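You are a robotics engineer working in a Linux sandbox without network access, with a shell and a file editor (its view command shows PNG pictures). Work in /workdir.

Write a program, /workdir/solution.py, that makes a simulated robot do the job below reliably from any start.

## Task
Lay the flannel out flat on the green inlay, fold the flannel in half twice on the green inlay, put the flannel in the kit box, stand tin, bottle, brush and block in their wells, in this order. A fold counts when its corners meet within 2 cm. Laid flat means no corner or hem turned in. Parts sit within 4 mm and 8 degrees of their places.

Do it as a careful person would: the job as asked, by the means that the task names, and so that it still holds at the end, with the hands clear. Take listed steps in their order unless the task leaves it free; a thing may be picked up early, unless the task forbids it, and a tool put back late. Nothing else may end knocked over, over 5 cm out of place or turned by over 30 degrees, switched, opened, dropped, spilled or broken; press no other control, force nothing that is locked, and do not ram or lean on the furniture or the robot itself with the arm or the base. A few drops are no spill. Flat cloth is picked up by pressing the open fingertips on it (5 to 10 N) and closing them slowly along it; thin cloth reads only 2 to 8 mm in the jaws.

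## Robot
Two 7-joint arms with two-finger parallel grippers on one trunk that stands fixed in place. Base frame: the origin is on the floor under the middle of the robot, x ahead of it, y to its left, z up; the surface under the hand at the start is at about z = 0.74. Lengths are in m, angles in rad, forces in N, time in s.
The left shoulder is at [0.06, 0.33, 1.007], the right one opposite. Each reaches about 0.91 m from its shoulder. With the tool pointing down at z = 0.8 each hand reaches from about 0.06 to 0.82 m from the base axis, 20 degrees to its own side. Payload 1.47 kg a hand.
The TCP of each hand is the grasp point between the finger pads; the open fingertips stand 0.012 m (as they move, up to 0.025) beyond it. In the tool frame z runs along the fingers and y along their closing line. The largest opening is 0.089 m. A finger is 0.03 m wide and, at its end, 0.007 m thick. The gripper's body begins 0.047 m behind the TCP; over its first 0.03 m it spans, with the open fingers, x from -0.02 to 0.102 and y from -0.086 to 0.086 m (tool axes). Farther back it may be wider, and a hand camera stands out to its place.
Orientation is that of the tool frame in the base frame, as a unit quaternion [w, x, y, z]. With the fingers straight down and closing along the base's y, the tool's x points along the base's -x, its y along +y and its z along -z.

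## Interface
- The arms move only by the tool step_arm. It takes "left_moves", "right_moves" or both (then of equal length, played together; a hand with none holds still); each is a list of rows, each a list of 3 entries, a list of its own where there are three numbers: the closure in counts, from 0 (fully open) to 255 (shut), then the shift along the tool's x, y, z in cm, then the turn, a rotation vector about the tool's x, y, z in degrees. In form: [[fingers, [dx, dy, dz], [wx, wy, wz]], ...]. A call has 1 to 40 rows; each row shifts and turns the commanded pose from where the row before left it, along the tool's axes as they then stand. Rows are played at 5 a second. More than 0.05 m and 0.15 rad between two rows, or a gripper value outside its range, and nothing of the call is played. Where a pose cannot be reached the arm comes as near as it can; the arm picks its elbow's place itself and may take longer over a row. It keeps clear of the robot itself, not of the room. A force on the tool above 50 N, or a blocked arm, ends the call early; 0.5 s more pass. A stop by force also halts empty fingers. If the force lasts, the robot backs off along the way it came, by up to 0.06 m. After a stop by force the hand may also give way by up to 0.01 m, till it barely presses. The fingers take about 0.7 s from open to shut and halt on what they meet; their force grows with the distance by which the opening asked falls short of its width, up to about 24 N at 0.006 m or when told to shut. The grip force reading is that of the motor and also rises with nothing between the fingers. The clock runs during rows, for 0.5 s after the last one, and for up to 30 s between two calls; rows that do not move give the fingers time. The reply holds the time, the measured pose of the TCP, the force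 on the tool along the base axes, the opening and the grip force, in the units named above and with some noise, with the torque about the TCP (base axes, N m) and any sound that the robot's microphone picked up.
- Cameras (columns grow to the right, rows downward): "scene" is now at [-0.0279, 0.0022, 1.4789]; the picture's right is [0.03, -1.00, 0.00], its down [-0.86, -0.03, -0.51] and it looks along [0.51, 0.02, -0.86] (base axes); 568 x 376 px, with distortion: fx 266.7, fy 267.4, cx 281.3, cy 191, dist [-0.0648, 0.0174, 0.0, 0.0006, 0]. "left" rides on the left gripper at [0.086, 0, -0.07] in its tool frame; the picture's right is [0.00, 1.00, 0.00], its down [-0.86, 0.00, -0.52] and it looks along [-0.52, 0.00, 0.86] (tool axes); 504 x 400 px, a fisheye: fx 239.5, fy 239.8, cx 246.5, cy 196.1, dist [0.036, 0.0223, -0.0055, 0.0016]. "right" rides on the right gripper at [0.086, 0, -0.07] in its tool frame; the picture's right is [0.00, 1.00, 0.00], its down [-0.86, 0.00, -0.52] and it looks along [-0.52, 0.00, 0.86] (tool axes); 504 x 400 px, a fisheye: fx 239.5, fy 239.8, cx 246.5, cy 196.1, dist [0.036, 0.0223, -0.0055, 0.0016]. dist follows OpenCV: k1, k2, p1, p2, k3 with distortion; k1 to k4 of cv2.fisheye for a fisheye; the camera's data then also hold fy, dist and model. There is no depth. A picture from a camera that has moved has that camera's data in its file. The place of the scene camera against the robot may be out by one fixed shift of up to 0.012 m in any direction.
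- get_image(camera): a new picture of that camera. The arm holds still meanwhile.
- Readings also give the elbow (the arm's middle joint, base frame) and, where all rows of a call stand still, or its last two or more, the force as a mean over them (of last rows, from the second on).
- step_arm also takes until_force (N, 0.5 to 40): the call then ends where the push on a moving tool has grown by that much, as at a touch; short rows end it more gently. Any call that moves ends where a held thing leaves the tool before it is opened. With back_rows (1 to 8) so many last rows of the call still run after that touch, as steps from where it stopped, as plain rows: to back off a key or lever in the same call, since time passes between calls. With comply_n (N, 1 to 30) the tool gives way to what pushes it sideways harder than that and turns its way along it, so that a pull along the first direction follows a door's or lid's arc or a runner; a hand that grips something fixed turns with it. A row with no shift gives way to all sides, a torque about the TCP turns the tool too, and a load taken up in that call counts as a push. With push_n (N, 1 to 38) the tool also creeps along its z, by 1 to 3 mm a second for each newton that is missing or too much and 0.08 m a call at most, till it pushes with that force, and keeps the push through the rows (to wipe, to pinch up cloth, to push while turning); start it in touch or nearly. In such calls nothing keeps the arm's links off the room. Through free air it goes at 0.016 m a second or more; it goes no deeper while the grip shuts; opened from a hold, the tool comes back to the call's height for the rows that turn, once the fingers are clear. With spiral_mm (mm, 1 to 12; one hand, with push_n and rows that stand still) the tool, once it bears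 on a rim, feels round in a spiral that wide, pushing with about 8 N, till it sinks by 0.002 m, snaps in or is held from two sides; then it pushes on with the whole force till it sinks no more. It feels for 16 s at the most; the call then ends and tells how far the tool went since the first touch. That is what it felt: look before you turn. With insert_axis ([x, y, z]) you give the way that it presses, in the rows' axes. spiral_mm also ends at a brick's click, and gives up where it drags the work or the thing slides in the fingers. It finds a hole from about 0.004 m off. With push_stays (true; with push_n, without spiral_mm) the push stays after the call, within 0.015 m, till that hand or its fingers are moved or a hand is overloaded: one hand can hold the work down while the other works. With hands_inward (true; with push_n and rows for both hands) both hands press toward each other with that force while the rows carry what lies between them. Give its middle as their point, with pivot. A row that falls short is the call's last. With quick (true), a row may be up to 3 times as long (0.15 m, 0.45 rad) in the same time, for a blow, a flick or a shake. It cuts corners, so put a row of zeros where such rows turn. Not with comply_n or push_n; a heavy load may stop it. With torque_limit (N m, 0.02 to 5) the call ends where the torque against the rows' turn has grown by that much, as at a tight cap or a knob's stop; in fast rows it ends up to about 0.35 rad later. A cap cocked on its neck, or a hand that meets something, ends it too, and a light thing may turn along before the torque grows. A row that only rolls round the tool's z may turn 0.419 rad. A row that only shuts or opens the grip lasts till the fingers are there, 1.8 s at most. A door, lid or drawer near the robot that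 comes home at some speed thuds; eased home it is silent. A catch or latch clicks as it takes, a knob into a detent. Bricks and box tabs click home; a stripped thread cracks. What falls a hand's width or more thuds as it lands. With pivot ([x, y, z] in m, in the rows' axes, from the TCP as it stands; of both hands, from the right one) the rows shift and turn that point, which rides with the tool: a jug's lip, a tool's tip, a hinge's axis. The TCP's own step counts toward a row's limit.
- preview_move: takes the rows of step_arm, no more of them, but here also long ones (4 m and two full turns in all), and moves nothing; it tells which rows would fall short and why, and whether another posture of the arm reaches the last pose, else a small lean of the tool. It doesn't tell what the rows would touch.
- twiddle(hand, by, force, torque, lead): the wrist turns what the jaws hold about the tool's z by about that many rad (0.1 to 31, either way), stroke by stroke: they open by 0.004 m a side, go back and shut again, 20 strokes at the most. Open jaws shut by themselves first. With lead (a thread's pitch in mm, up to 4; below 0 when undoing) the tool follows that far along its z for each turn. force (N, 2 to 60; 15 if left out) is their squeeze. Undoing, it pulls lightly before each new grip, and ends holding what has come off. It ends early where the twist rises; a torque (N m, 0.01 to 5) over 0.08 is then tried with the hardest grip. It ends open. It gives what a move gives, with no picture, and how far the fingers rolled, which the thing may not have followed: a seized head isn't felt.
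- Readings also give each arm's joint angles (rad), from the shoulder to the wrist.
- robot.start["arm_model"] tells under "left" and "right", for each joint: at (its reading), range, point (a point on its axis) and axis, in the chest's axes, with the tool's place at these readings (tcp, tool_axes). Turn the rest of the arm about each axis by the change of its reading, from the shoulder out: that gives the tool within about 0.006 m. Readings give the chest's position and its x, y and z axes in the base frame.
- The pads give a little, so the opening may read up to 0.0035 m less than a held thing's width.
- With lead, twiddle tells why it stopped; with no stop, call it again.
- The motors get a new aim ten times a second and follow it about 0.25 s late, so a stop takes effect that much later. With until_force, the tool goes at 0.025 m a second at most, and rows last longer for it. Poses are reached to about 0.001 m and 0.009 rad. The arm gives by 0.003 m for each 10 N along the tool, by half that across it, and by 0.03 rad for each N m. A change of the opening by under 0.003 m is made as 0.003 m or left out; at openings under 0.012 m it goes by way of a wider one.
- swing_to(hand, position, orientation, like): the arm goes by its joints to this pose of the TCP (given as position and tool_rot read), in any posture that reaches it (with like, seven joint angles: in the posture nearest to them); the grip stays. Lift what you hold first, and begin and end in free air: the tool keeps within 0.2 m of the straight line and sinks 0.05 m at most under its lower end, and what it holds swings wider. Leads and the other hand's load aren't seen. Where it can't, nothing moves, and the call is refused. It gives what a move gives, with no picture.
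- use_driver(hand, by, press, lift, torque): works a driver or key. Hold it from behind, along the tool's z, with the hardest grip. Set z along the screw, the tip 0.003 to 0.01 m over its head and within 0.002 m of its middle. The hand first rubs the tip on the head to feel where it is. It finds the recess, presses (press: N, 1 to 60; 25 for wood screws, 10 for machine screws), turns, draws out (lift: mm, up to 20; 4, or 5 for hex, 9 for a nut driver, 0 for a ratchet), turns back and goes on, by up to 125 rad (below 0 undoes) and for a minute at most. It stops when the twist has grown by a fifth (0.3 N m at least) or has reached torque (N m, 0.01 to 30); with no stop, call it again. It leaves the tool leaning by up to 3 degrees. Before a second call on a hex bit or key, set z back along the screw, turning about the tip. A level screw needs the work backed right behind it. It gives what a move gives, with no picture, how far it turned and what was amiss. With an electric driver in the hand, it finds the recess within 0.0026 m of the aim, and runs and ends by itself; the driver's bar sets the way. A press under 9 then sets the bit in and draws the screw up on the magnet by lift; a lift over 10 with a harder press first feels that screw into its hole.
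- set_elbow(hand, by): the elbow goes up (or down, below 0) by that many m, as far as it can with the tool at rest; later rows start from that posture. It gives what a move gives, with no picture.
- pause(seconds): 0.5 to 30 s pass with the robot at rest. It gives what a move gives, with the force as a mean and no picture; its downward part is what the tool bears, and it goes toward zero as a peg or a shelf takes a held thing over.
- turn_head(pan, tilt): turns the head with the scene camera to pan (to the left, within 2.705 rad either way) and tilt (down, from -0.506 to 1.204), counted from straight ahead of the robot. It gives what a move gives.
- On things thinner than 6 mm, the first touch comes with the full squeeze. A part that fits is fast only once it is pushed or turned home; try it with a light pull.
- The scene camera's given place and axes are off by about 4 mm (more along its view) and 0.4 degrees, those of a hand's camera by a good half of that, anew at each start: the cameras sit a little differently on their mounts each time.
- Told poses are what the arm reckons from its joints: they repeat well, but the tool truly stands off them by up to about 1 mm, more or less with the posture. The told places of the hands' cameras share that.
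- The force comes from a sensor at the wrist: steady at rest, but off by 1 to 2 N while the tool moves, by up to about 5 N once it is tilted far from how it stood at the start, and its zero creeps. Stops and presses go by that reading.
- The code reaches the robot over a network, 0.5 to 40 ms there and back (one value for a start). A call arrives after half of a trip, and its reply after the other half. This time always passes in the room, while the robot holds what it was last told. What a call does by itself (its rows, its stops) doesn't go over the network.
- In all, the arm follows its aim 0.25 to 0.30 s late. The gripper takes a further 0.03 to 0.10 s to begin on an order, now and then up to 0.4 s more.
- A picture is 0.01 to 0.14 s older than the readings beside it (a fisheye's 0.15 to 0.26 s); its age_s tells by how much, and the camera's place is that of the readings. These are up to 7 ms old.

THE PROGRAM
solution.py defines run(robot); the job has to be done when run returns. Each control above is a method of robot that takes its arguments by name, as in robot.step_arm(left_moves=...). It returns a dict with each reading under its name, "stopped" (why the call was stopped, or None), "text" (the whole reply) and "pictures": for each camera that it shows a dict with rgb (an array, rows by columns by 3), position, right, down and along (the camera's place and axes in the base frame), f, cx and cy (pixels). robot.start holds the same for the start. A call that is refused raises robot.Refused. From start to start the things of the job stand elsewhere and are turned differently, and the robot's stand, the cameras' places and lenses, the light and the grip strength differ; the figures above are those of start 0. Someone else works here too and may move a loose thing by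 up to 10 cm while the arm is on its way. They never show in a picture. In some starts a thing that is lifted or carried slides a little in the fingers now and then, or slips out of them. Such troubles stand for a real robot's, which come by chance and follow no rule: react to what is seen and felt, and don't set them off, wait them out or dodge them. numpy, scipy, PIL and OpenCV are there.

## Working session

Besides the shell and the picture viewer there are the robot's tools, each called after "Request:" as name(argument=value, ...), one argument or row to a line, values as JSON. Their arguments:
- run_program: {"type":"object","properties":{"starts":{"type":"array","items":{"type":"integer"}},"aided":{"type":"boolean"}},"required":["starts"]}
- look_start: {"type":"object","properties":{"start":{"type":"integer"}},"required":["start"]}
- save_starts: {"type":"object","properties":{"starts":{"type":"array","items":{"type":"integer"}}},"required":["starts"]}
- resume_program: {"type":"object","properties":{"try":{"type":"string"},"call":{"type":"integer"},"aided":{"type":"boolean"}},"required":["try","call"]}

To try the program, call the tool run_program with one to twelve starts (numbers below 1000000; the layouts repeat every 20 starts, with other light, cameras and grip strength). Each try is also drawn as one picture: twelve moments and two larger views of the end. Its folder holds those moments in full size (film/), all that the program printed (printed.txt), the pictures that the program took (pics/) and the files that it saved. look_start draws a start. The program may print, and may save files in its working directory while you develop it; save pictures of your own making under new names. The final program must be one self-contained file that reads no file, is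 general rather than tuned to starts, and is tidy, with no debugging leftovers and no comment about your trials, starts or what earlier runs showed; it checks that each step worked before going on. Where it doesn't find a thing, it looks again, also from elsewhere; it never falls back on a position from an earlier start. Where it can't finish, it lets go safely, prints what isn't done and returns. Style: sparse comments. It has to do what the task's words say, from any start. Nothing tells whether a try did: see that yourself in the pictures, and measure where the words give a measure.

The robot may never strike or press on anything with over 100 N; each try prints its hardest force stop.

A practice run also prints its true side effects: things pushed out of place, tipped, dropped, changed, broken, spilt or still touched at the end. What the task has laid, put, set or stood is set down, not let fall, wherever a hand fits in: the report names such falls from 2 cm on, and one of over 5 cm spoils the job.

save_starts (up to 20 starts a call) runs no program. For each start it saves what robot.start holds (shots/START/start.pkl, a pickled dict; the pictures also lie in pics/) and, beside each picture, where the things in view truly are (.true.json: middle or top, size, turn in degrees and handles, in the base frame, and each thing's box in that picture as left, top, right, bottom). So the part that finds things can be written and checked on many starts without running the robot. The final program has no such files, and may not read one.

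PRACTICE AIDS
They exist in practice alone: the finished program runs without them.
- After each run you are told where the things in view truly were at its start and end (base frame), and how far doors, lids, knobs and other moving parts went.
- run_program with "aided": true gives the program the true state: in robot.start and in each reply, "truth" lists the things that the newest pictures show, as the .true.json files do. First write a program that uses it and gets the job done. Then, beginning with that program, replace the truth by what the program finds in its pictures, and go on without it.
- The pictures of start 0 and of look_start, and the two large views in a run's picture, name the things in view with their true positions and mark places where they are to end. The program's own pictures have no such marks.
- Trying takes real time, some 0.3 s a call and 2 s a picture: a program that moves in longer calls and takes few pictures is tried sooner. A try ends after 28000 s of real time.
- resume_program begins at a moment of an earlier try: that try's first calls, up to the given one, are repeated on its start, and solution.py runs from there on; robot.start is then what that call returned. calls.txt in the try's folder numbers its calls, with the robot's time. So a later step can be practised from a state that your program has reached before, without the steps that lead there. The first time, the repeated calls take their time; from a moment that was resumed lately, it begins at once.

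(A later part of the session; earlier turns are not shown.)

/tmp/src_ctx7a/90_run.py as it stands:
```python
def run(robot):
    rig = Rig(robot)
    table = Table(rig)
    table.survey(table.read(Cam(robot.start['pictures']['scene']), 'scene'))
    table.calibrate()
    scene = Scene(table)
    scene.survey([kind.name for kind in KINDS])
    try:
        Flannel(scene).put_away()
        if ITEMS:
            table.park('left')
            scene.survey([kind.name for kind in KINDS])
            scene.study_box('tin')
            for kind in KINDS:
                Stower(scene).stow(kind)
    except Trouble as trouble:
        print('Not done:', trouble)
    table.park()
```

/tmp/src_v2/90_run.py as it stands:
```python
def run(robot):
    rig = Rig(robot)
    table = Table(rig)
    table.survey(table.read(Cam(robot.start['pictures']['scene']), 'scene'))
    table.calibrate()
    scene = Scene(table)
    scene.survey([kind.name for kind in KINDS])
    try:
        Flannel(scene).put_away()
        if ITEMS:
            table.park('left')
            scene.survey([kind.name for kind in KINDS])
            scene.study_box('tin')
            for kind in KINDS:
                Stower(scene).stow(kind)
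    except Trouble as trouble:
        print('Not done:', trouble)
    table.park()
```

```bash
cd /workdir; cat src/80_pincers.py src/90_run.py
```

```text
TIP = 0.025
PINCH = 0.04
ONE_LAYER, TWO_LAYERS = 0.0012, 0.0026
CLOSING = [PINCH, PINCH, PINCH, 0.031, 0.022, 0.0135, 0, 0]
OPENING = [0, 0, 0.014, 0.022, 0.03, 0.038, 0.046, 0.046]


def low_edge(R):
    """Where along their width leaning fingertips bear on the table."""
    return -0.015 * float(np.clip(12 * R[2, 0], -1, 1))


class Hold:
    """Two pinches on the flannel, and how the hands stand to the line from the right one to the left one."""

    def __init__(self, poses, apart=0.0):
        self.apart = apart
        self.edge = {h: low_edge(R) for h, (_, R) in poses.items()}
        left, right = ((poses[h][0] + poses[h][1] @ (self.edge[h], 0, TIP))[:2] for h in HANDS)
        self.mid, self.angle, self.span = (left + right) / 2, bearing(left - right), norm(left - right)
        self.turn = {h: aim_of(R)[0] - self.angle for h, (_, R) in poses.items()}


class Pincers:
    """Pinches cloth up, carries it and lets it go, with one hand or both."""

    def __init__(self, scene):
        self.scene, self.table, self.rig = scene, scene.table, scene.rig

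    def pose(self, hand, xy, z, heading, lean=(0.0, 0.0), edge=None):
        """The tool pose with the fingertips at a height over a place; near the table both are equally high."""
        def place(R):
            x = low_edge(R) if edge is None else edge
            return at(xy, self.table.z + z + 0.015 * abs(R[2, 0]) + x * R[2, 0]) - R @ (x, 0, TIP)

        if z < 0.02:
            try:
                return self.rig.reach(hand, place, heading, lean, toward(heading))
            except Unreachable:
                pass
        p, R = self.rig.reach(hand, place, heading, lean)
        if z < 0.005 and abs(R[2, 1]) > 0.11:
            raise Unreachable
        return p, R

    def pair(self, hold, mid, z, angle, span=None, roll=0.0, sway=0.0):
        """Both hands' poses in a hold, their wrists leaning ahead by roll and to the left by sway."""
        e = toward(angle)
        return {h: self.pose(h, mid + SIDES[h] * e * (span or hold.span) / 2, z, angle + hold.turn[h],
                             roll * across(e) - (SIDES[h] * hold.apart + sway) * e, hold.edge[h]) for h in HANDS}

    def glide(self, hold, start, end, **lean):
        """Stages between two (middle, height, angle) of a hold."""
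        (mid0, z0, angle0), (mid1, z1, angle1) = start, end
        twist = wrap(angle1 - angle0)
        n = int(max(norm(mid1 - mid0) / 0.1, abs(z1 - z0) / 0.12, abs(twist) / 11)) + 1
        return [self.pair(hold, mid0 + u * (mid1 - mid0), z0 + u * (z1 - z0), angle0 + u * twist, **lean)
                for u in np.arange(1, n + 1) / n]

    def poses(self):
        return {h: (self.rig.place(h), self.rig.axes(h)) for h in HANDS}

    def raised(self, poses, height, opening=None):
        return {h: (p + UP * height, R, opening) for h, (p, R) in poses.items()}

    def ways(self, stages):
        return {h: [stage[h] for stage in stages] for h in stages[0]}

    def clearance(self, hand, q, opening):
        points, radii = self.rig.balls(hand, q, opening)
        return np.min(self.scene.distance(points[2:]) - radii[2:])

    def feasible(self, stages, start=None):
        """Whether the arms can go through the stages, from where they are or from some poses."""
        if start and not self.fits(start):
            return False
        q = {h: self.rig.joints(h) for h in HANDS}
        q.update({h: self.rig.posture(h, *pose) for h, pose in (start or {}).items()})
        if any(joints is None for joints in q.values()):
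            return False
        state = start and {h: (*pose, PINCH) for h, pose in {**self.poses(), **start}.items()}
        poses = self.rig.route(self.ways(stages), start=state)
        return self.rig.rehearse(poses, q, self.clearance)[0] > (0.006 if start else 0.0)

    def holding(self, hands=HANDS):
        return all(self.rig.opening[h] == 0 and self.rig.width(h) > 0.0007 for h in hands)

    def go(self, stages, step=0.035, **options):
        """Carry the cloth through the stages; tells whether it is still held at their end."""
        if not self.feasible(stages):
            return False
        stopped = self.rig.move(self.ways(stages), step, 0.1, **options)
        return not stopped and self.rig.arrived(self.ways(stages)) and self.holding(stages[0])

    def hover(self, poses, opening=PINCH):
        ways = self.ways([self.raised(poses, 0.09, opening)])
        if self.rig.fly(ways, drift=0.3):
            return True
        if len(poses) == 2:
            self.table.park()
            return all(self.rig.fly({h: ways[h]}, drift=0.3) for h in ('right', 'left'))
        return False

    def fits(self, poses):
        """Whether the open fingers stand clear of the box and the things."""
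        fingers = finger_balls(PINCH)
        return all(np.min(self.scene.distance(p + fingers[:, :3] @ R.T) - fingers[:, 3]) > 0.012 for p, R in poses.values())

    def press(self, hands, openings, force, staying=None):
        """Keep the fingertips on the table with a force while the jaws move.

        A hand with a direction in staying goes that way by as much as each of its fingers closes.
        """
        moves = {}
        for hand in hands:
            way = self.rig.axes(hand).T @ at((staying or {}).get(hand, (0, 0)), 0) * 100
            steps = -np.diff(np.maximum(np.r_[self.rig.opening[hand], openings], 0.003)) / 2
            moves[hand + '_moves'] = [[counts(w), (way * s).tolist(), [0, 0, 0]] for w, s in zip(openings, steps)]
            self.rig.opening[hand] = openings[-1]
        self.rig.call('step_arm', push_n=force, **moves)

    def wipe(self, hand, out):
        """Press and open the jaws, so that one finger stays while the other one slides outward."""
        side = np.sign(self.rig.axes(hand)[:2, 1] @ out)
        widths = np.r_[0.014, 0.014, np.linspace(0.014, 0.08, 9), 0.08]
        rows = [[counts(new), [0, 50 * side * (new - old), 100 * (fingertip(old) - fingertip(new))], [0, 0, 0]]
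                for old, new in zip(widths, widths[1:])]
        self.rig.opening[hand] = widths[-1]
        self.rig.call('step_arm', push_n=6, **{hand + '_moves': rows})
        self.lift([hand], 0.09)

    def lift(self, hands, height, **options):
        self.rig.move({h: [(self.rig.place(h) + UP * height, None)] for h in hands}, **options)

    def rise(self, hands, aside=None):
        """Lift the hands off cloth that they pressed, and open them wide if it clings."""
        rig = self.rig
        ways = {h: [(rig.place(h) + at((aside or {}).get(h, (0, 0)), 0.02), None)] for h in hands}
        if aside and rig.move(ways, 0.012, until_force=9):
            rig.grip({h: 0.06 for h in hands}, rest=3)
        self.lift(hands, 0.08)

    def pinch(self, tries, force, taken=None, staying=None):
        """Pinch at one set of poses after the other, until each hand holds cloth and passes the test taken."""
        todo = list(tries[0])
        for poses in tries:
            poses = {h: poses[h] for h in todo}
            self.rig.move(self.ways([self.raised(poses, 0.03, PINCH), poses]), 0.03)
            self.press(todo, CLOSING, force, staying)
            self.lift(todo, 0.04, rest=3)
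            todo = [h for h in todo if self.rig.width(h) < ONE_LAYER or (taken and not taken(h))]
            if not todo:
                return True
            self.unpinch([h for h in todo if self.holding([h])], staying)
        return False

    def unpinch(self, hands, staying=None):
        """Put a pinch back and smooth it out."""
        if hands:
            self.lift(hands, self.table.z + TIP + 0.006 - min(self.rig.place(h)[2] for h in hands), step=0.012)
            self.press(hands, OPENING, 6, staying)
            self.lift(hands, 0.03)

    def release(self, hands=HANDS, onward=(0.0, 0.0)):
        """Open a little and lift the hands away."""
        self.rig.move({h: [(None, None, 0.022), (None, None), (self.rig.place(h) + at(onward, 0.03), None),
                           (self.rig.place(h) + at(onward, 0.1), None)] for h in hands})

    def abandon(self, home):
        """Bring whatever is still held back over the inlay, lower it and let go."""
        rig = self.rig
        hands = [h for h in HANDS if self.holding([h])]
        for hand in HANDS:
            if hand not in hands and rig.place(hand)[2] < self.table.z + 0.1:
                self.release([hand])
        try:
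            if len(hands) == 2:
                hold = Hold(self.poses(), 15.0 * (norm(rig.place('left') - rig.place('right')) < 0.2))
                low = rig.place('left')[2] < self.table.z + 0.12 and self.table.on_inlay(hold.mid)
                high = (hold.mid, 0.3, hold.angle)
                stages = [self.pair(hold, hold.mid, 0.02, hold.angle)] if low else [
                    self.pair(hold, *high), *self.glide(hold, high, (home - (0.08, 0), 0.3, 90)),
                    *self.glide(hold, (home - (0.08, 0), 0.3, 90), (home + (0.06, 0), 0.03, 90))]
                self.go(stages)
            elif hands:
                hand, p = hands[0], rig.place(hands[0])
                self.table.park(*set(HANDS) - {hand})
                heading, side = aim_of(rig.axes(hand))[0], np.array([0, SIDES[hand]])
                low = p[2] < self.table.z + 0.12 and self.table.on_inlay(p)
                spots = [(p, 0.02)] if low else [(p, 0.42), (home - 0.1 * side, 0.42), (home + 0.1 * side, 0.03)]
                self.go([{hand: self.pose(hand, xy[:2], z, heading)} for xy, z in spots])
        except Unreachable:
            pass
        if hands:
            self.release(hands)
def let_go_and_park(table):
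    """Set down what a hand may still hold, and take both hands out of the way."""
    rig = table.rig
    for hand in HANDS:
        p = rig.place(hand)
        if rig.width(hand) - rig.opening[hand] > 0.0007 and rig.now[hand + '_finger_force'] > 3:
            rig.move({hand: [(at(p, table.z + TIP + 0.01), None)]}, 0.01, until_force=4)
            rig.grip({hand: rig.width(hand) + 0.012}, rest=3)
        if p[2] < table.z + 0.12 or rig.place(hand)[2] < table.z + 0.12:
            rig.move({hand: [(at(rig.place(hand), table.z + 0.15), None)]}, 0.02)
    table.park()


def run(robot):
    table = Table(Rig(robot))
    scene = Scene(table)
    todo = ['flannel']
    try:
        table.find()
    except Trouble as trouble:
        print('Nothing is done:', trouble)
        return
    try:
        table.calibrate()
        scene.survey(NAMES)
        Flannel(scene).put_away()
        todo = []
        Stower(scene).stow_all()
    except (Trouble, robot.Refused) as trouble:
        todo += [name for name in NAMES if name not in scene.stowed]
        print('Not put away: %s (%s)' % (', '.join(todo), trouble))
    let_go_and_park(table)
```

```bash
cd /workdir; sed -n 216,262p src/85_flannel.py; cat src/75_stow.py
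```

```text
                break
        return False

    def second_heading(self, tip, end):
        """How the right hand can pinch a tip, so that both hands can then lay the flannel out."""
        hands = self.hands
        for flip in (0, 180):
            heading = bearing(self.rig.place('left')[:2] - tip) + flip
            try:
                pinch = {'left': hands.poses()['left'], 'right': hands.pose('right', tip, 0.004, heading)}
                if hands.feasible(sum(self.lay_flat(Hold(pinch), end, 1), []), pinch):
                    return heading
            except Unreachable:
                pass
        return None

    def hems(self, shape, quad):
        """Pairs of tips that look like the two ends of one hem, the likeliest first."""
        tips = shape.tips(130)
        if shape.area > 0.75 * SIDE ** 2:
            tips = [(shape.nearest(corner), unit(quad.mid - corner), 90 + 2500 * norm(shape.nearest(corner) - corner))
                    for corner in quad.corners]
        found = []
        for a, b in itertools.combinations(tips, 2):
            length, bulge = norm(a[0] - b[0]), shape.bulge(a[0], b[0])
            if 0.23 < length < 0.335 and bulge < 0.04:
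                cost = 8 * abs(length - SIDE + 0.004) + 6 * bulge + (abs(a[2] - 92) + abs(b[2] - 92)) / 200
                cost += 0.2 * sum(norm(end[0] - spot) < 0.07 for end in (a, b) for spot in self.let_go_at)
                found.append((cost, a, b))
        return [(a, b) for _, a, b in sorted(found, key=lambda hem: hem[0])]

    def plan_spread(self, shape, quad):
        """The likeliest hem that the hands can take, as the arguments of spread."""
        hands = self.hands
        for ends in self.hems(shape, quad):
            for a, b in sorted((ends, ends[::-1]), key=lambda pair: pair[1][0][1] - pair[0][0][1]):
                e = unit(a[0] - b[0])
                side = 1 if across(e) @ (shape.mid - a[0]) > 0 else -1
                tips, inward = {'left': a[0], 'right': b[0]}, {}
                for hand, (_, _, angle) in zip(HANDS, (a, b)):
                    slant = np.radians(np.clip(angle, 50, 90) / 2)
                    inward[hand] = side * across(e) * np.sin(slant) - SIDES[hand] * e * np.cos(slant)
                for skew, flips in itertools.product((0, 20, -20), FLIPS) if abs(wrap(bearing(e) - 90)) < 115 else []:
                    headings = {h: bearing(-inward[h]) + flip + skew * (h == 'right') for h, flip in zip(HANDS, flips)}
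                    if max(abs(wrap(headings[h] - self.rig.azimuth(h, tips[h]))) for h in HANDS) > 160:
                        continue
                    try:
class Stower:
    """Stands the four things in their wells with the right hand."""

    def __init__(self, scene):
        self.scene, self.table, self.rig = scene, scene.table, scene.rig

    def grasp_pose(self, thing, side, pitch):
        """Tool pose that closes across a thing, toward a side of it, pitched off its axis toward the camera."""
        kind, axis = thing.kind, thing.axis
        y = thing.axes @ at(toward(side), 0)
        x = np.cross(axis, y)
        s, c = np.sin(np.radians(pitch)), np.cos(np.radians(pitch))
        R = np.array([x * c + axis * s, y, x * s - axis * c]).T
        tip = thing.mid + axis * (kind.hold - kind.length / 2)
        if abs(pitch) > 25:
            beyond = x * np.sign(pitch)
            depth = np.clip(tip[2] - self.table.z - 0.003, 0.006, 0.012)
            tip = tip + beyond * (depth - 0.015 * c)
        return tip - fingertip(kind.width) * R[:, 2], R

    def room(self, kind, p, R, opening, way):
        """The least gap of the hand at a pose and on its way in or out; None if the arm can't take it."""
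        gaps = []
        for back in (0.0, 0.025, 0.06):
            if not self.rig.comfortable('right', p + back * way, R):
                return None
            q = self.rig.posture('right', p + back * way, R)
            gaps.append(self.scene.clearance('right', q, opening, skip=kind.name))
        return min(gaps)

    def grasps(self, thing, pitches):
        """Grasps that the arm can take clear of all else, the best first."""
        found = []
        level = bearing((np.cross(UP, thing.axis) @ thing.axes)[:2]) if thing.tilt > 1 and not thing.kind.square else 0
        for rank, pitch in enumerate(pitches):
            for side in level + np.arange(0, 360, 90 if thing.kind.square else 15):
                p, R = self.grasp_pose(thing, side, pitch)
                if R[2, 2] > -0.5 or abs(R[2, 1]) > (0.72 if thing.kind.square else 0.3):
                    continue
                gap = self.room(thing.kind, p, R, thing.kind.width + 0.016, -R[:, 2])
                if gap is not None and gap > 0.001:
                    twist = abs(wrap(aim_of(R)[0] - self.rig.azimuth('right', p)))
                    found.append((0.003 * rank + 0.02 * abs(R[2, 1]) + twist * 2e-5 - min(gap, 0.012), p, R))
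        return [(p, R) for _, p, R in sorted(found, key=lambda grasp: grasp[0])]

    def goal_pose(self, held, goal):
        R = goal.axes @ held.axes.T
        return goal.mid - R @ held.mid, R

    def way(self, held, start, goal, floor, joints=None):
        """The lowest clear way of a held thing from a tool pose to over its goal, as waypoints; or None."""
        kind = held.kind
        (p0, R0), (p1, R1) = start, self.goal_pose(held, goal)
        gap = self.room(kind, p1, R1, kind.width + 0.008, UP)
        if gap is None or gap < -0.001:
            return None
        q = {'left': self.rig.joints('left'), 'right': self.rig.posture('right', p0, R0) if joints is None else joints}
        if q['right'] is None:
            return None
        low0, low1 = (thing.mid[2] - thing.drop for thing in (held.carried(p0, R0), goal))
        aside = at(across(unit((p1 - p0)[:2])), 0)
        for height in (0.025, 0.043, 0.056, 0.075, 0.096, 0.13):
            if height < floor or self.table.z + height < low0 + 0.005:
                continue
            a, b = p0 + UP * (self.table.z + height - low0), p1 + UP * (self.table.z + height - low1)
            for swerve in (0.0, 0.06, -0.06, 0.12, -0.12):
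                half = self.rig.route({'right': [(b, R1)]}, 1.0, 0.2, {'right': (a, R0, 0.0)})['right']
                points = [(a, R0), ((a + b) / 2 + swerve * aside, half[len(half) // 2][1]), (b, R1)]
                poses = self.rig.route({'right': points[1:]}, 0.015, 0.1, {'right': (a, R0, kind.width)})
                gap, end = self.rig.rehearse(poses, q, lambda *arm: self.scene.clearance(*arm, kind.name, held))
                if gap == -1.0 and swerve == 0.0:
                    return None
                if gap > 0.008:
                    down_and_up = [(p1, R1, kind.width), (at(p1, self.table.z + 0.13), R1, kind.width)]
                    if self.rig.rehearse({'right': down_and_up}, end)[0] > 0.006:
                        return points
        return None

    def seats(self, held):
        """A held thing's poses in its well, those first at which the fingers close across the row."""
        kind = held.kind
        closing = bearing(held.axes[1, :2])
        yaws = np.arange(0, 360, 90) if kind.square else np.arange(0, 360, 30) - closing

        def cost(yaw):
            p, R = self.goal_pose(held, self.scene.seat(kind, yaw))
            return abs(wrap(closing + yaw - 90, 180)) + 0.2 * abs(wrap(aim_of(R)[0] - self.rig.azimuth('right', p)))

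        lift = max(0.0, Box.RIM + 0.0015 + 0.015 * abs(held.axis[0]) - Box.FLOOR - kind.hold)
        return [self.scene.seat(kind, yaw).moved(UP * lift) for yaw in sorted(yaws, key=cost)]

    def free_places(self, thing, lying=False):
        """Poses on the free part of the inlay, the nearest first."""
        kind = thing.kind
        spots = [self.table.mid + (dx, dy) for dx in (-0.14, -0.06, 0.02, 0.1) for dy in (-0.14, -0.06, 0.02, 0.1, 0.18)]
        spots = [xy for xy in spots if self.scene.distance(at(xy, self.table.z + 0.02), kind.name) > 0.085]
        rest, z = (turn([0, np.pi / 2, 0]), kind.width / 2) if lying else (np.eye(3), kind.length / 2)
        return [Thing(kind, at(xy, self.table.z + z), spin(yaw) @ rest)
                for xy in sorted(spots, key=lambda xy: norm(xy - thing.mid[:2]))[:6] for yaw in range(0, 360, 30)]

    def plan_stand(self, thing, missed=0):
        """A grasp and a free place for standing a thing up."""
        pitches = (0, 15, -15) if thing.tilt < 30 else (0, 35, -35, 50, 60, 70) if thing.tilt < 72 else (60, -38, 70, 52)
        for p, R in self.grasps(thing, pitches)[missed // 2:][:6]:
            held = thing.held_from(p, R)

            def effort(goal):
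                q, S = self.goal_pose(held, goal)
                return norm(q - p) - 0.2 * S[:2, 2] @ toward(self.rig.azimuth('right', q)) + 0.03 * norm(turn_of(S @ R.T))

            for goal in sorted(self.free_places(thing), key=effort)[:30]:
                if self.way(held, (p, R), goal, 0.0):
                    return (p, R), goal
        return None

    def plan_lay(self, thing):
        """A grasp and a free place where a thing will lie so that it can be stood up."""
        places = self.free_places(thing, lying=True)
        for p, R in self.grasps(thing, (90, -90, 75, -75, 105, -105, 60, -60, 120, -120))[:4]:
            held = thing.held_from(p, R)
            for place in places:
                for roll in (1, -1):
                    y = np.cross(UP, place.axis) * roll
                    goal = Thing(thing.kind, place.mid, np.array([np.cross(y, place.axis), y, place.axis]).T @
                                 np.array([np.cross(R[:, 1], thing.axis), R[:, 1], thing.axis]) @ thing.axes)
                    if self.goal_pose(held, goal)[1][2, 2] < -0.8 and self.way(held, (p, R), goal, 0.0):
                        if self.plan_stand(goal):
                            return (p, R), goal
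        return None

    def plan_seat(self, thing, missed=0):
        for pitch in (0, 10, -10, 20, -20):
            for p, R in self.grasps(thing, [pitch])[missed // 2:][:4]:
                held = thing.held_from(p, R)
                for goal in self.seats(held):
                    if self.way(held, (p, R), goal, Box.RIM):
                        return (p, R), goal
        return None

    def feel(self, p, R, force, near=0.01):
        """Go to a pose, the last of the way slowly and only as far as a touch; tells whether it touched."""
        offset = self.rig.place('right') - p
        poses = self.rig.route({'right': [(p + unit(offset) * min(near, norm(offset)), R)]}, 0.005)['right']
        start = {'right': poses[-1]}
        poses += self.rig.route({'right': [(p, R)]}, 0.0012, start=start)['right']
        return bool(self.rig.play({'right': poses}, until_force=force))

    def in_hand(self, thing):
        """A thing's pose in the hand once the fingers have centred and squared it."""
        held = thing.held_from(self.rig.place('right'), self.rig.axes('right'))
        y = np.array([0.0, 1.0, 0.0])
        if thing.kind.square:
            face = max(np.vstack([held.axes.T[:2], -held.axes.T[:2]]), key=lambda normal: normal[1])
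        else:
            face = unit(y - held.axis * held.axis[1])
        return held.moved(-y * held.mid[1], turn(np.cross(face, y)))

    def pick(self, thing, p, R):
        """Take a thing; False if it isn't there any more or the grip fails."""
        kind, rig = thing.kind, self.rig
        over = p - 0.06 * R[:, 2]
        high = at(over, max(over[2], self.table.z + 0.125))
        if not rig.fly({'right': [(high, R, kind.width + 0.016)]}, drift=0.15):
            return False
        cam = self.table.look('right')
        seen = thing.fitted([Peep(cam, kind, thing.mid, 0.002)], 6, 0.5)
        if seen.match < 0.4 or norm(seen.mid - thing.mid) > 0.005:
            return False
        rig.move({'right': [(over, R)]}, 0.02)
        self.feel(p, R, 5)
        if norm(rig.place('right') - p) < 0.006:
            rig.grip({'right': kind.width - 0.008}, rows=3, rest=2)
            if abs(rig.width('right') - kind.width + 0.001) < 0.004:
                return True
        self.let_go(kind)
        return False

    def let_go(self, kind):
        rig = self.rig
        rig.grip({'right': max(kind.width + 0.008, rig.width('right') + 0.005)}, rest=2)
        p, R = rig.place('right'), rig.axes('right')
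        back = p - 0.045 * R[:, 2]
        rig.move({'right': [(back, None), (at(back, max(back[2], self.table.z + 0.125)), None)]}, 0.015)

    def holds(self, kind):
        return abs(self.rig.width('right') - kind.width + 0.001) < 0.004

    def carry(self, held, goal, floor):
        rig = self.rig
        points = self.way(held, (rig.place('right'), rig.axes('right')), goal, floor, rig.joints('right'))
        if points is None:
            return False
        rig.move({'right': points}, 0.02, 0.1)
        return self.holds(held.kind) and rig.arrived({'right': points})

    def set_down(self, held):
        """Lower what the hand holds till it bears, and let go."""
        rig = self.rig
        p, R = rig.place('right'), rig.axes('right')
        thing = held.carried(p, R)
        if self.holds(held.kind):
            self.feel(p - UP * (thing.mid[2] - thing.drop - self.table.z + 0.006), R, 3, near=0.03)
        self.scene.things[held.kind.name] = held.carried(rig.place('right'), rig.axes('right'))
        self.let_go(held.kind)

    def put_aside(self, held):
        """Stand a thing that didn't get to its goal on the inlay, or else set it down where it is."""
        thing = held.carried(self.rig.place('right'), self.rig.axes('right'))
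        if self.holds(held.kind) and thing.mid[2] - thing.drop > self.table.z + 0.01:
            goals = sorted(self.free_places(thing), key=lambda goal: norm(turn_of(goal.axes @ thing.axes.T)))
            for goal in goals[:12]:
                if self.carry(held, goal, 0.0) or not self.holds(held.kind):
                    break
        self.set_down(held)

    def insert(self, held, goal):
        """Lower a held thing into its well, feeling for it if need be; tells whether it went in."""
        rig = self.rig
        p, R = self.goal_pose(held, goal)
        mouth = self.table.z + Box.INSERT - (goal.mid[2] - goal.drop)
        rig.move({'right': [(p + UP * (mouth + 0.012), R)]}, 0.01, 0.05, rest=1)
        self.feel(p - UP * 0.001, R, 3, near=0.03)
        if rig.place('right')[2] - p[2] > 0.005 and self.holds(held.kind):
            rows = [[counts(rig.opening['right']), [0, 0, 0], [0, 0, 0]]] * 3
            rig.call('step_arm', right_moves=rows, push_n=8, spiral_mm=4, insert_axis=(-UP @ R).tolist())
        return rig.place('right')[2] - p[2] < mouth - 0.007

    def stow(self, kind):
        scene = self.scene
        missed = 0
        for _ in range(10):
            thing = scene.inspect(kind)
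            if not scene.in_well(thing):
                plan = None
                if thing.tilt < 5:
                    thing = thing.moved(0, turn(np.cross(thing.axis, UP)))
                    plan = self.plan_seat(thing, missed)
                to_well = plan is not None
                plan = plan or self.plan_stand(thing, missed) or self.plan_lay(thing)
                if plan is None and not missed:
                    raise Trouble('there is no way to take the %s' % kind.name)
                if plan is None or not self.pick(thing, *plan[0]):
                    missed = 0 if plan is None else missed + 1
                    continue
                held, goal, missed = self.in_hand(thing), plan[1], 0
                carried = self.carry(held, goal, Box.RIM if to_well else 0.0)
                if carried and not to_well:
                    self.set_down(held)
                    continue
                if not carried or not self.insert(held, goal):
                    self.put_aside(held)
                    scene.study_box(kind.name)
                    continue
                self.let_go(kind)
            scene.things.pop(kind.name)
            scene.stowed.append(kind.name)
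            if scene.is_seated(kind, scene.study_box(kind.name, *scene.empty_wells()[:1])):
                return
            scene.stowed.remove(kind.name)
        raise Trouble('the %s is not in its well' % kind.name)

    def stow_all(self):
        """Stow the things in their order, and again those that a last look doesn't show in their wells."""
        scene = self.scene
        self.table.park('left')
        scene.survey(NAMES)
        scene.study_box(NAMES[0])
        for _ in range(3):
            for kind in KINDS:
                if kind.name not in scene.stowed:
                    self.stow(kind)
            cams = scene.around(np.mean([scene.box.well(name) for name in NAMES], 0))
            for kind in [kind for kind in KINDS if not scene.is_seated(kind, cams)]:
                scene.stowed.remove(kind.name)
                scene.things[kind.name] = scene.seat(kind)
            if len(scene.stowed) == len(KINDS):
                return
        raise Trouble('not all things are seen to stand in their wells')
```

```bash
cd /workdir; cat src/00_head.py src/30_rig.py
```

```text
import itertools

import cv2
import numpy as np
from scipy import ndimage, optimize
from scipy.spatial.transform import Rotation

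HANDS = ('left', 'right')
SIDES = {'left': 1, 'right': -1}
EYE = np.array([0.086, 0.0, -0.07])
UP = np.array([0.0, 0.0, 1.0])


class Trouble(Exception):
    """A step could not be done."""


class Unreachable(Trouble):
    """An arm can't take a pose."""


def unit(v):
    v = np.asarray(v, float)
    return v / (np.linalg.norm(v) + 1e-12)


def norm(v):
    return float(np.linalg.norm(v))


def wrap(deg, period=360.0):
    return (deg + period / 2) % period - period / 2


def bearing(v):
    return float(np.degrees(np.arctan2(v[1], v[0])))


def toward(deg):
    return np.array([np.cos(np.radians(deg)), np.sin(np.radians(deg))])


def across(v):
    return np.array([-v[1], v[0]], float)


def at(xy, z):
    return np.array([xy[0], xy[1], z], float)


def ramp(x, zero, one):
    return np.clip((x - zero) / (one - zero), 0.0, 1.0)


def turn(rotvec):
    return cv2.Rodrigues(np.asarray(rotvec, float))[0]


def turn_of(R):
    return Rotation.from_matrix(R).as_rotvec()


def spin(deg):
    return turn(UP * np.radians(deg))


def aim(heading, lean=(0.0, 0.0)):
    """Tool axes with the camera side toward a heading and the fingers leaning off the plumb line (degrees)."""
    tilt = turn(np.radians([lean[1], -lean[0], 0.0]))
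    return tilt @ spin(heading) @ np.diag([1.0, -1.0, -1.0])


def aim_of(R):
    z = R[:, 2]
    lean = unit(z[:2]) * np.degrees(np.arctan2(norm(z[:2]), -z[2]))
    return bearing(turn(np.radians([-lean[1], lean[0], 0.0])) @ R[:, 0]), lean


OPENINGS = [0.0, 0.0056, 0.0121, 0.0187, 0.0328, 0.0468, 0.068, 0.0887]
COUNTS = [255, 240, 220, 200, 160, 120, 60, 0]


# Balls that wrap a gripper and its camera: x, y, z in the tool's axes, and radius.
HAND_BALLS = np.array([
    [0, 0.01, 0.005, 0.02], [0, -0.01, 0.005, 0.02], [0, 0.03, -0.055, 0.027], [0, -0.03, -0.055, 0.027],
    [0, 0.018, -0.1, 0.037], [0, -0.018, -0.1, 0.037], [0, 0, -0.16, 0.048], [0, 0, -0.205, 0.045],
    [0, 0, -0.255, 0.047], [-0.04, 0, -0.1, 0.026], [0.097, 0, -0.085, 0.023], [0.06, 0, -0.11, 0.016]])


def fingertip(opening):
    """How far the fingertips stand beyond the TCP."""
    return float(np.interp(opening, [0.03, 0.045, 0.06, 0.075, 0.0887], [0.025, 0.0235, 0.021, 0.0172, 0.012]))


def finger_balls(opening):
    """Small balls that wrap the two fingers, as in HAND_BALLS."""
    heights = np.linspace(fingertip(opening) - 0.0035, -0.03, 7)
    radii = 0.0035 + 0.14 * (heights[0] - heights)
    return np.array([(x * (0.015 - r), y * (opening / 2 + r), z, r)
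                     for z, r in zip(heights, radii) for x in (-1, 0, 1) for y in (-1, 1)])


def counts(width):
    return int(round(np.interp(width, OPENINGS, COUNTS)))


class Rig:
    """The two arms and the cameras, commanded in the base frame."""

    def __init__(self, robot):
        self.robot = robot
        self.now = robot.start
        chest = np.array(self.now['chest position'], float)
        self.chain = {h: Chain(self.now['arm_model'][h], chest, self.now['chest axes']) for h in HANDS}
        self.wall, self.ceiling = -np.inf, np.inf
        self.opening = {h: self.width(h) if self.width(h) > 0.009 else 0.0 for h in HANDS}

    def call(self, name, **args):
        reply = getattr(self.robot, name)(**args)
        if 'left_position' in reply:
            self.now = reply
        return reply

    def look(self, camera):
        return Cam(self.call('get_image', camera=camera)['pictures'][camera])

    def place(self, hand):
        return np.array(self.now[hand + '_position'], float)

    def axes(self, hand):
        w, x, y, z = self.now[hand + '_tool_rot']
        return Rotation.from_quat([x, y, z, w]).as_matrix()

    def joints(self, hand):
        return np.array(self.now[hand + '_joint angles'], float)

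    def width(self, hand):
        return float(self.now[hand + '_gripper_width'])

    def force(self, hand):
        return np.array(self.now.get(hand + '_mean force', self.now[hand + '_force']), float)

    def azimuth(self, hand, p):
        return bearing(p[:2] - self.chain[hand].point[0][:2])

    def elbow_turn(self, hand, p, R):
        """The third joint's angle: the right arm reaches left partly by it, to keep its elbow off the wall."""
        return 0.5 * np.radians(max(self.azimuth(hand, p - 0.15 * R[:, 2]), 0.0)) if hand == 'right' else 0.0

    def posture(self, hand, p, R):
        """Joint angles for a pose with the elbow up; None if out of reach."""
        chain = self.chain[hand]
        side = chain.axis[0][2]
        az = self.azimuth(hand, p - 0.15 * R[:, 2])
        roll, third = np.radians(wrap(aim_of(R)[0] - az)), self.elbow_turn(hand, p, R)
        q = chain.solve(p, R, [side * np.radians(az) - third, 0.2, third, 1.9, 0, 1.0, -side * roll], lean=third)
        if q is None:
            return None
        q[[4, 6]] = wrap(q[[4, 6]], 2 * np.pi)
        return q if chain.allows(q) else None

    def comfortable(self, hand, p, R, bend=0.75):
        q = self.posture(hand, p, R)
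        return q is not None and bend < q[3] < 2.97 and self.off_wall(hand, q) > 0.008

    def off_wall(self, hand, q):
        points, radii = self.balls(hand, q, 0.0887)
        return np.min(points[:, 1] - radii) - self.wall

    def reach(self, hand, place, heading, lean=(0.0, 0.0), along=None):
        """The pose place(axes) with no more added lean (outward, or only along a line) than the arm needs."""
        out = toward(self.azimuth(hand, place(aim(heading, lean))))
        if along is not None:
            out = along * np.sign(along @ out)
        for more in sorted(range(-30, 46, 3), key=abs):
            R = aim(heading, lean + more * out)
            if self.comfortable(hand, place(R), R, 0.96):
                return place(R), R
        raise Unreachable

    def swing(self, hand, p, R):
        """Go to a pose by the joints, higher up if the hand would dip toward the table on the way."""
        p0, R0 = self.place(hand), self.axes(hand)
        for lift in (0.0, 0.05, 0.1):
            q0 = self.chain[hand].solve(p0 + lift * UP, R0, self.joints(hand))
            q1 = self.posture(hand, p + lift * UP, R)
            if q0 is None or q1 is None:
                return
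            path = [self.balls(hand, q, 0.0887) for q in np.linspace(q0, q1, 16)]
            sides, lows = np.array([np.min(points[:, 1:] - radii[:, None], 0) for points, radii in path]).T
            if sides.min() < min(sides[0] - 0.004, self.wall):
                return
            if lows.min() > min(lows[0] - lift, lows[-1] - lift, self.ceiling) - 0.005:
                break
        if lift and self.move({hand: [(p0 + lift * UP, None)]}):
            return
        x, y, z, w = Rotation.from_matrix(R).as_quat()
        try:
            reply = self.call('swing_to', hand=hand, position=(p + lift * UP).tolist(),
                              orientation=[w, x, y, z], like=q1.tolist())
        except self.robot.Refused:
            return
        if reply['stopped']:
            raise Unreachable('the %s arm is blocked' % hand)
        if lift:
            self.move({hand: [(p, R)]}, rest=1)

    def balls(self, hand, q, opening):
        tcp, R, points, axes = self.chain[hand].frames(q)
        local = HAND_BALLS[:, :3].copy()
        local[:4, 1] += np.sign(local[:4, 1]) * opening * np.array([0.45, 0.45, 0.35, 0.35])
        elbow, wrist = points[3], points[5]
        bend = wrist + axes[4] * (axes[4] @ (elbow - wrist))
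        fore, yoke = bend - wrist, wrist - 0.055 * axes[5]
        limb = [wrist, yoke, yoke + 0.2 * fore, wrist + 0.45 * fore, wrist + 0.7 * fore, bend, elbow]
        return np.vstack([tcp + local @ R.T, limb]), np.r_[HAND_BALLS[:, 3], 0.05, 0.047, 0.042, 0.058, 0.058, 0.07, 0.11]

    def room(self, q, opening):
        """The least gap between the two arms, or from an arm to the wall."""
        (a, ra), (b, rb) = (self.balls(h, q[h], opening[h]) for h in HANDS)
        between = np.min(np.linalg.norm(a[:, None] - b, axis=-1) - ra[:, None] - rb)
        return min(between, np.min(b[:, 1] - rb) - self.wall + 0.004)

    def rehearse(self, poses, q=None, clearance=None):
        """Follow poses in thought as the arm would; gives the least gap (-1 if it can't) and the last joints."""
        q = dict(q or {h: self.joints(h) for h in HANDS})
        opening, gap = dict(self.opening), np.inf
        for stage in zip(*poses.values()):
            for hand, (p, R, width) in zip(poses, stage):
                q[hand], opening[hand] = self.chain[hand].solve(p, R, q[hand], rounds=10), width
                if q[hand] is None or not self.chain[hand].allows(q[hand]):
                    return -1.0, None
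                if clearance:
                    gap = min(gap, clearance(hand, q[hand], width))
            gap = min(gap, self.room(q, opening))
            if gap < -0.01:
                return gap, None
        return gap, q

    def route(self, ways, step=0.045, rate=0.12, start=None):
        """Rows' poses through each hand's waypoints (place, axes[, opening]); None keeps the value."""
        state = dict(start or {h: (self.place(h), self.axes(h), self.opening[h]) for h in ways})
        poses = {h: [] for h in ways}
        for stage in zip(*ways.values()):
            legs, rows = {}, 1
            for hand, point in zip(ways, stage):
                p0, R0, w0 = state[hand]
                p1, R1, w1 = [old if new is None else new for new, old in zip((*point, None), state[hand])]
                (h0, l0), (h1, l1) = aim_of(R0), aim_of(R1)
                a0, a1 = self.azimuth(hand, p0), self.azimuth(hand, p1)
                twist = wrap(h1 - h0)
                if max(norm(l0), norm(l1)) < 40 and abs(twist) > 12:
                    twist = a1 + wrap(h1 - a1) - a0 - wrap(h0 - a0)  # never through the wrist's end stop
                swept = np.radians(np.hypot(twist, norm(l1 - l0)))
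                rows = max(rows, int(np.ceil(norm(p1 - p0) / step)), int(np.ceil(swept / rate)))
                legs[hand] = (p0, p1 - p0, h0, twist, l0, l1 - l0, w0, w1 - w0)
                state[hand] = (np.asarray(p1, float), R1, w1)
            for hand, (p0, dp, h0, dh, l0, dl, w0, dw) in legs.items():
                poses[hand] += [(p0 + u * dp, aim(h0 + u * dh, l0 + u * dl), w0 + u * dw)
                                for u in np.arange(1, rows + 1) / rows]
        return poses

    def play(self, poses, **options):
        rows = {}
        for hand, path in poses.items():
            p, R = self.place(hand), self.axes(hand)
            rows[hand] = []
            for q, S, width in path:
                rows[hand].append([counts(width), np.round(R.T @ (q - p) * 100, 4).tolist(),
                                   np.round(np.degrees(turn_of(R.T @ S)), 4).tolist()])
                p, R = q, S
        for i in range(0, max(map(len, rows.values())), 40):
            reply = self.call('step_arm', **{h + '_moves': r[i:i + 40] for h, r in rows.items()}, **options)
            for hand, path in poses.items():
                self.opening[hand] = path[min(i + 39, len(path) - 1)][2]
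            if reply['stopped']:
                return reply['stopped']
        return None

    def move(self, ways, step=0.045, rate=0.12, rest=0, **options):
        poses = self.route(ways, step, rate)
        return self.play({h: path + path[-1:] * rest for h, path in poses.items()}, **options)

    def fly(self, ways, drift=0.7):
        """Free moves of empty hands: along the waypoints if the arms can, else by the joints to the last one."""
        poses = self.route(ways, 0.09, 0.26)
        gap, q = self.rehearse(poses)
        if gap > 0.004 and all(abs(q[h][2] - self.elbow_turn(h, *poses[h][-1][:2])) < drift for h in ways):
            if self.play({h: path + path[-1:] * 2 for h, path in poses.items()}, quick=True):
                return False
        if not self.arrived(poses):
            try:
                for hand in list(ways) * len(ways):
                    if not self.arrived({hand: poses[hand]}):
                        self.swing(hand, *poses[hand][-1][:2])
            except Unreachable:
                return False
            widths = {h: path[-1][2] for h, path in poses.items() if counts(path[-1][2]) != counts(self.opening[h])}
            if widths and self.arrived(poses):
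                self.grip(widths)
        return self.arrived(poses)

    def arrived(self, poses, slack=0.012):
        return all(norm(self.place(h) - path[-1][0]) < slack and norm(turn_of(self.axes(h).T @ path[-1][1])) < 0.06
                   for h, path in poses.items())

    def grip(self, widths, rows=1, rest=0, **options):
        moves = {}
        for hand, width in widths.items():
            way = list(np.linspace(self.opening[hand], width, rows + 1)[1:]) + [width] * rest
            moves[hand + '_moves'] = [[counts(w), [0, 0, 0], [0, 0, 0]] for w in way]
            self.opening[hand] = width
        return self.call('step_arm', **moves, **options)['stopped']
```

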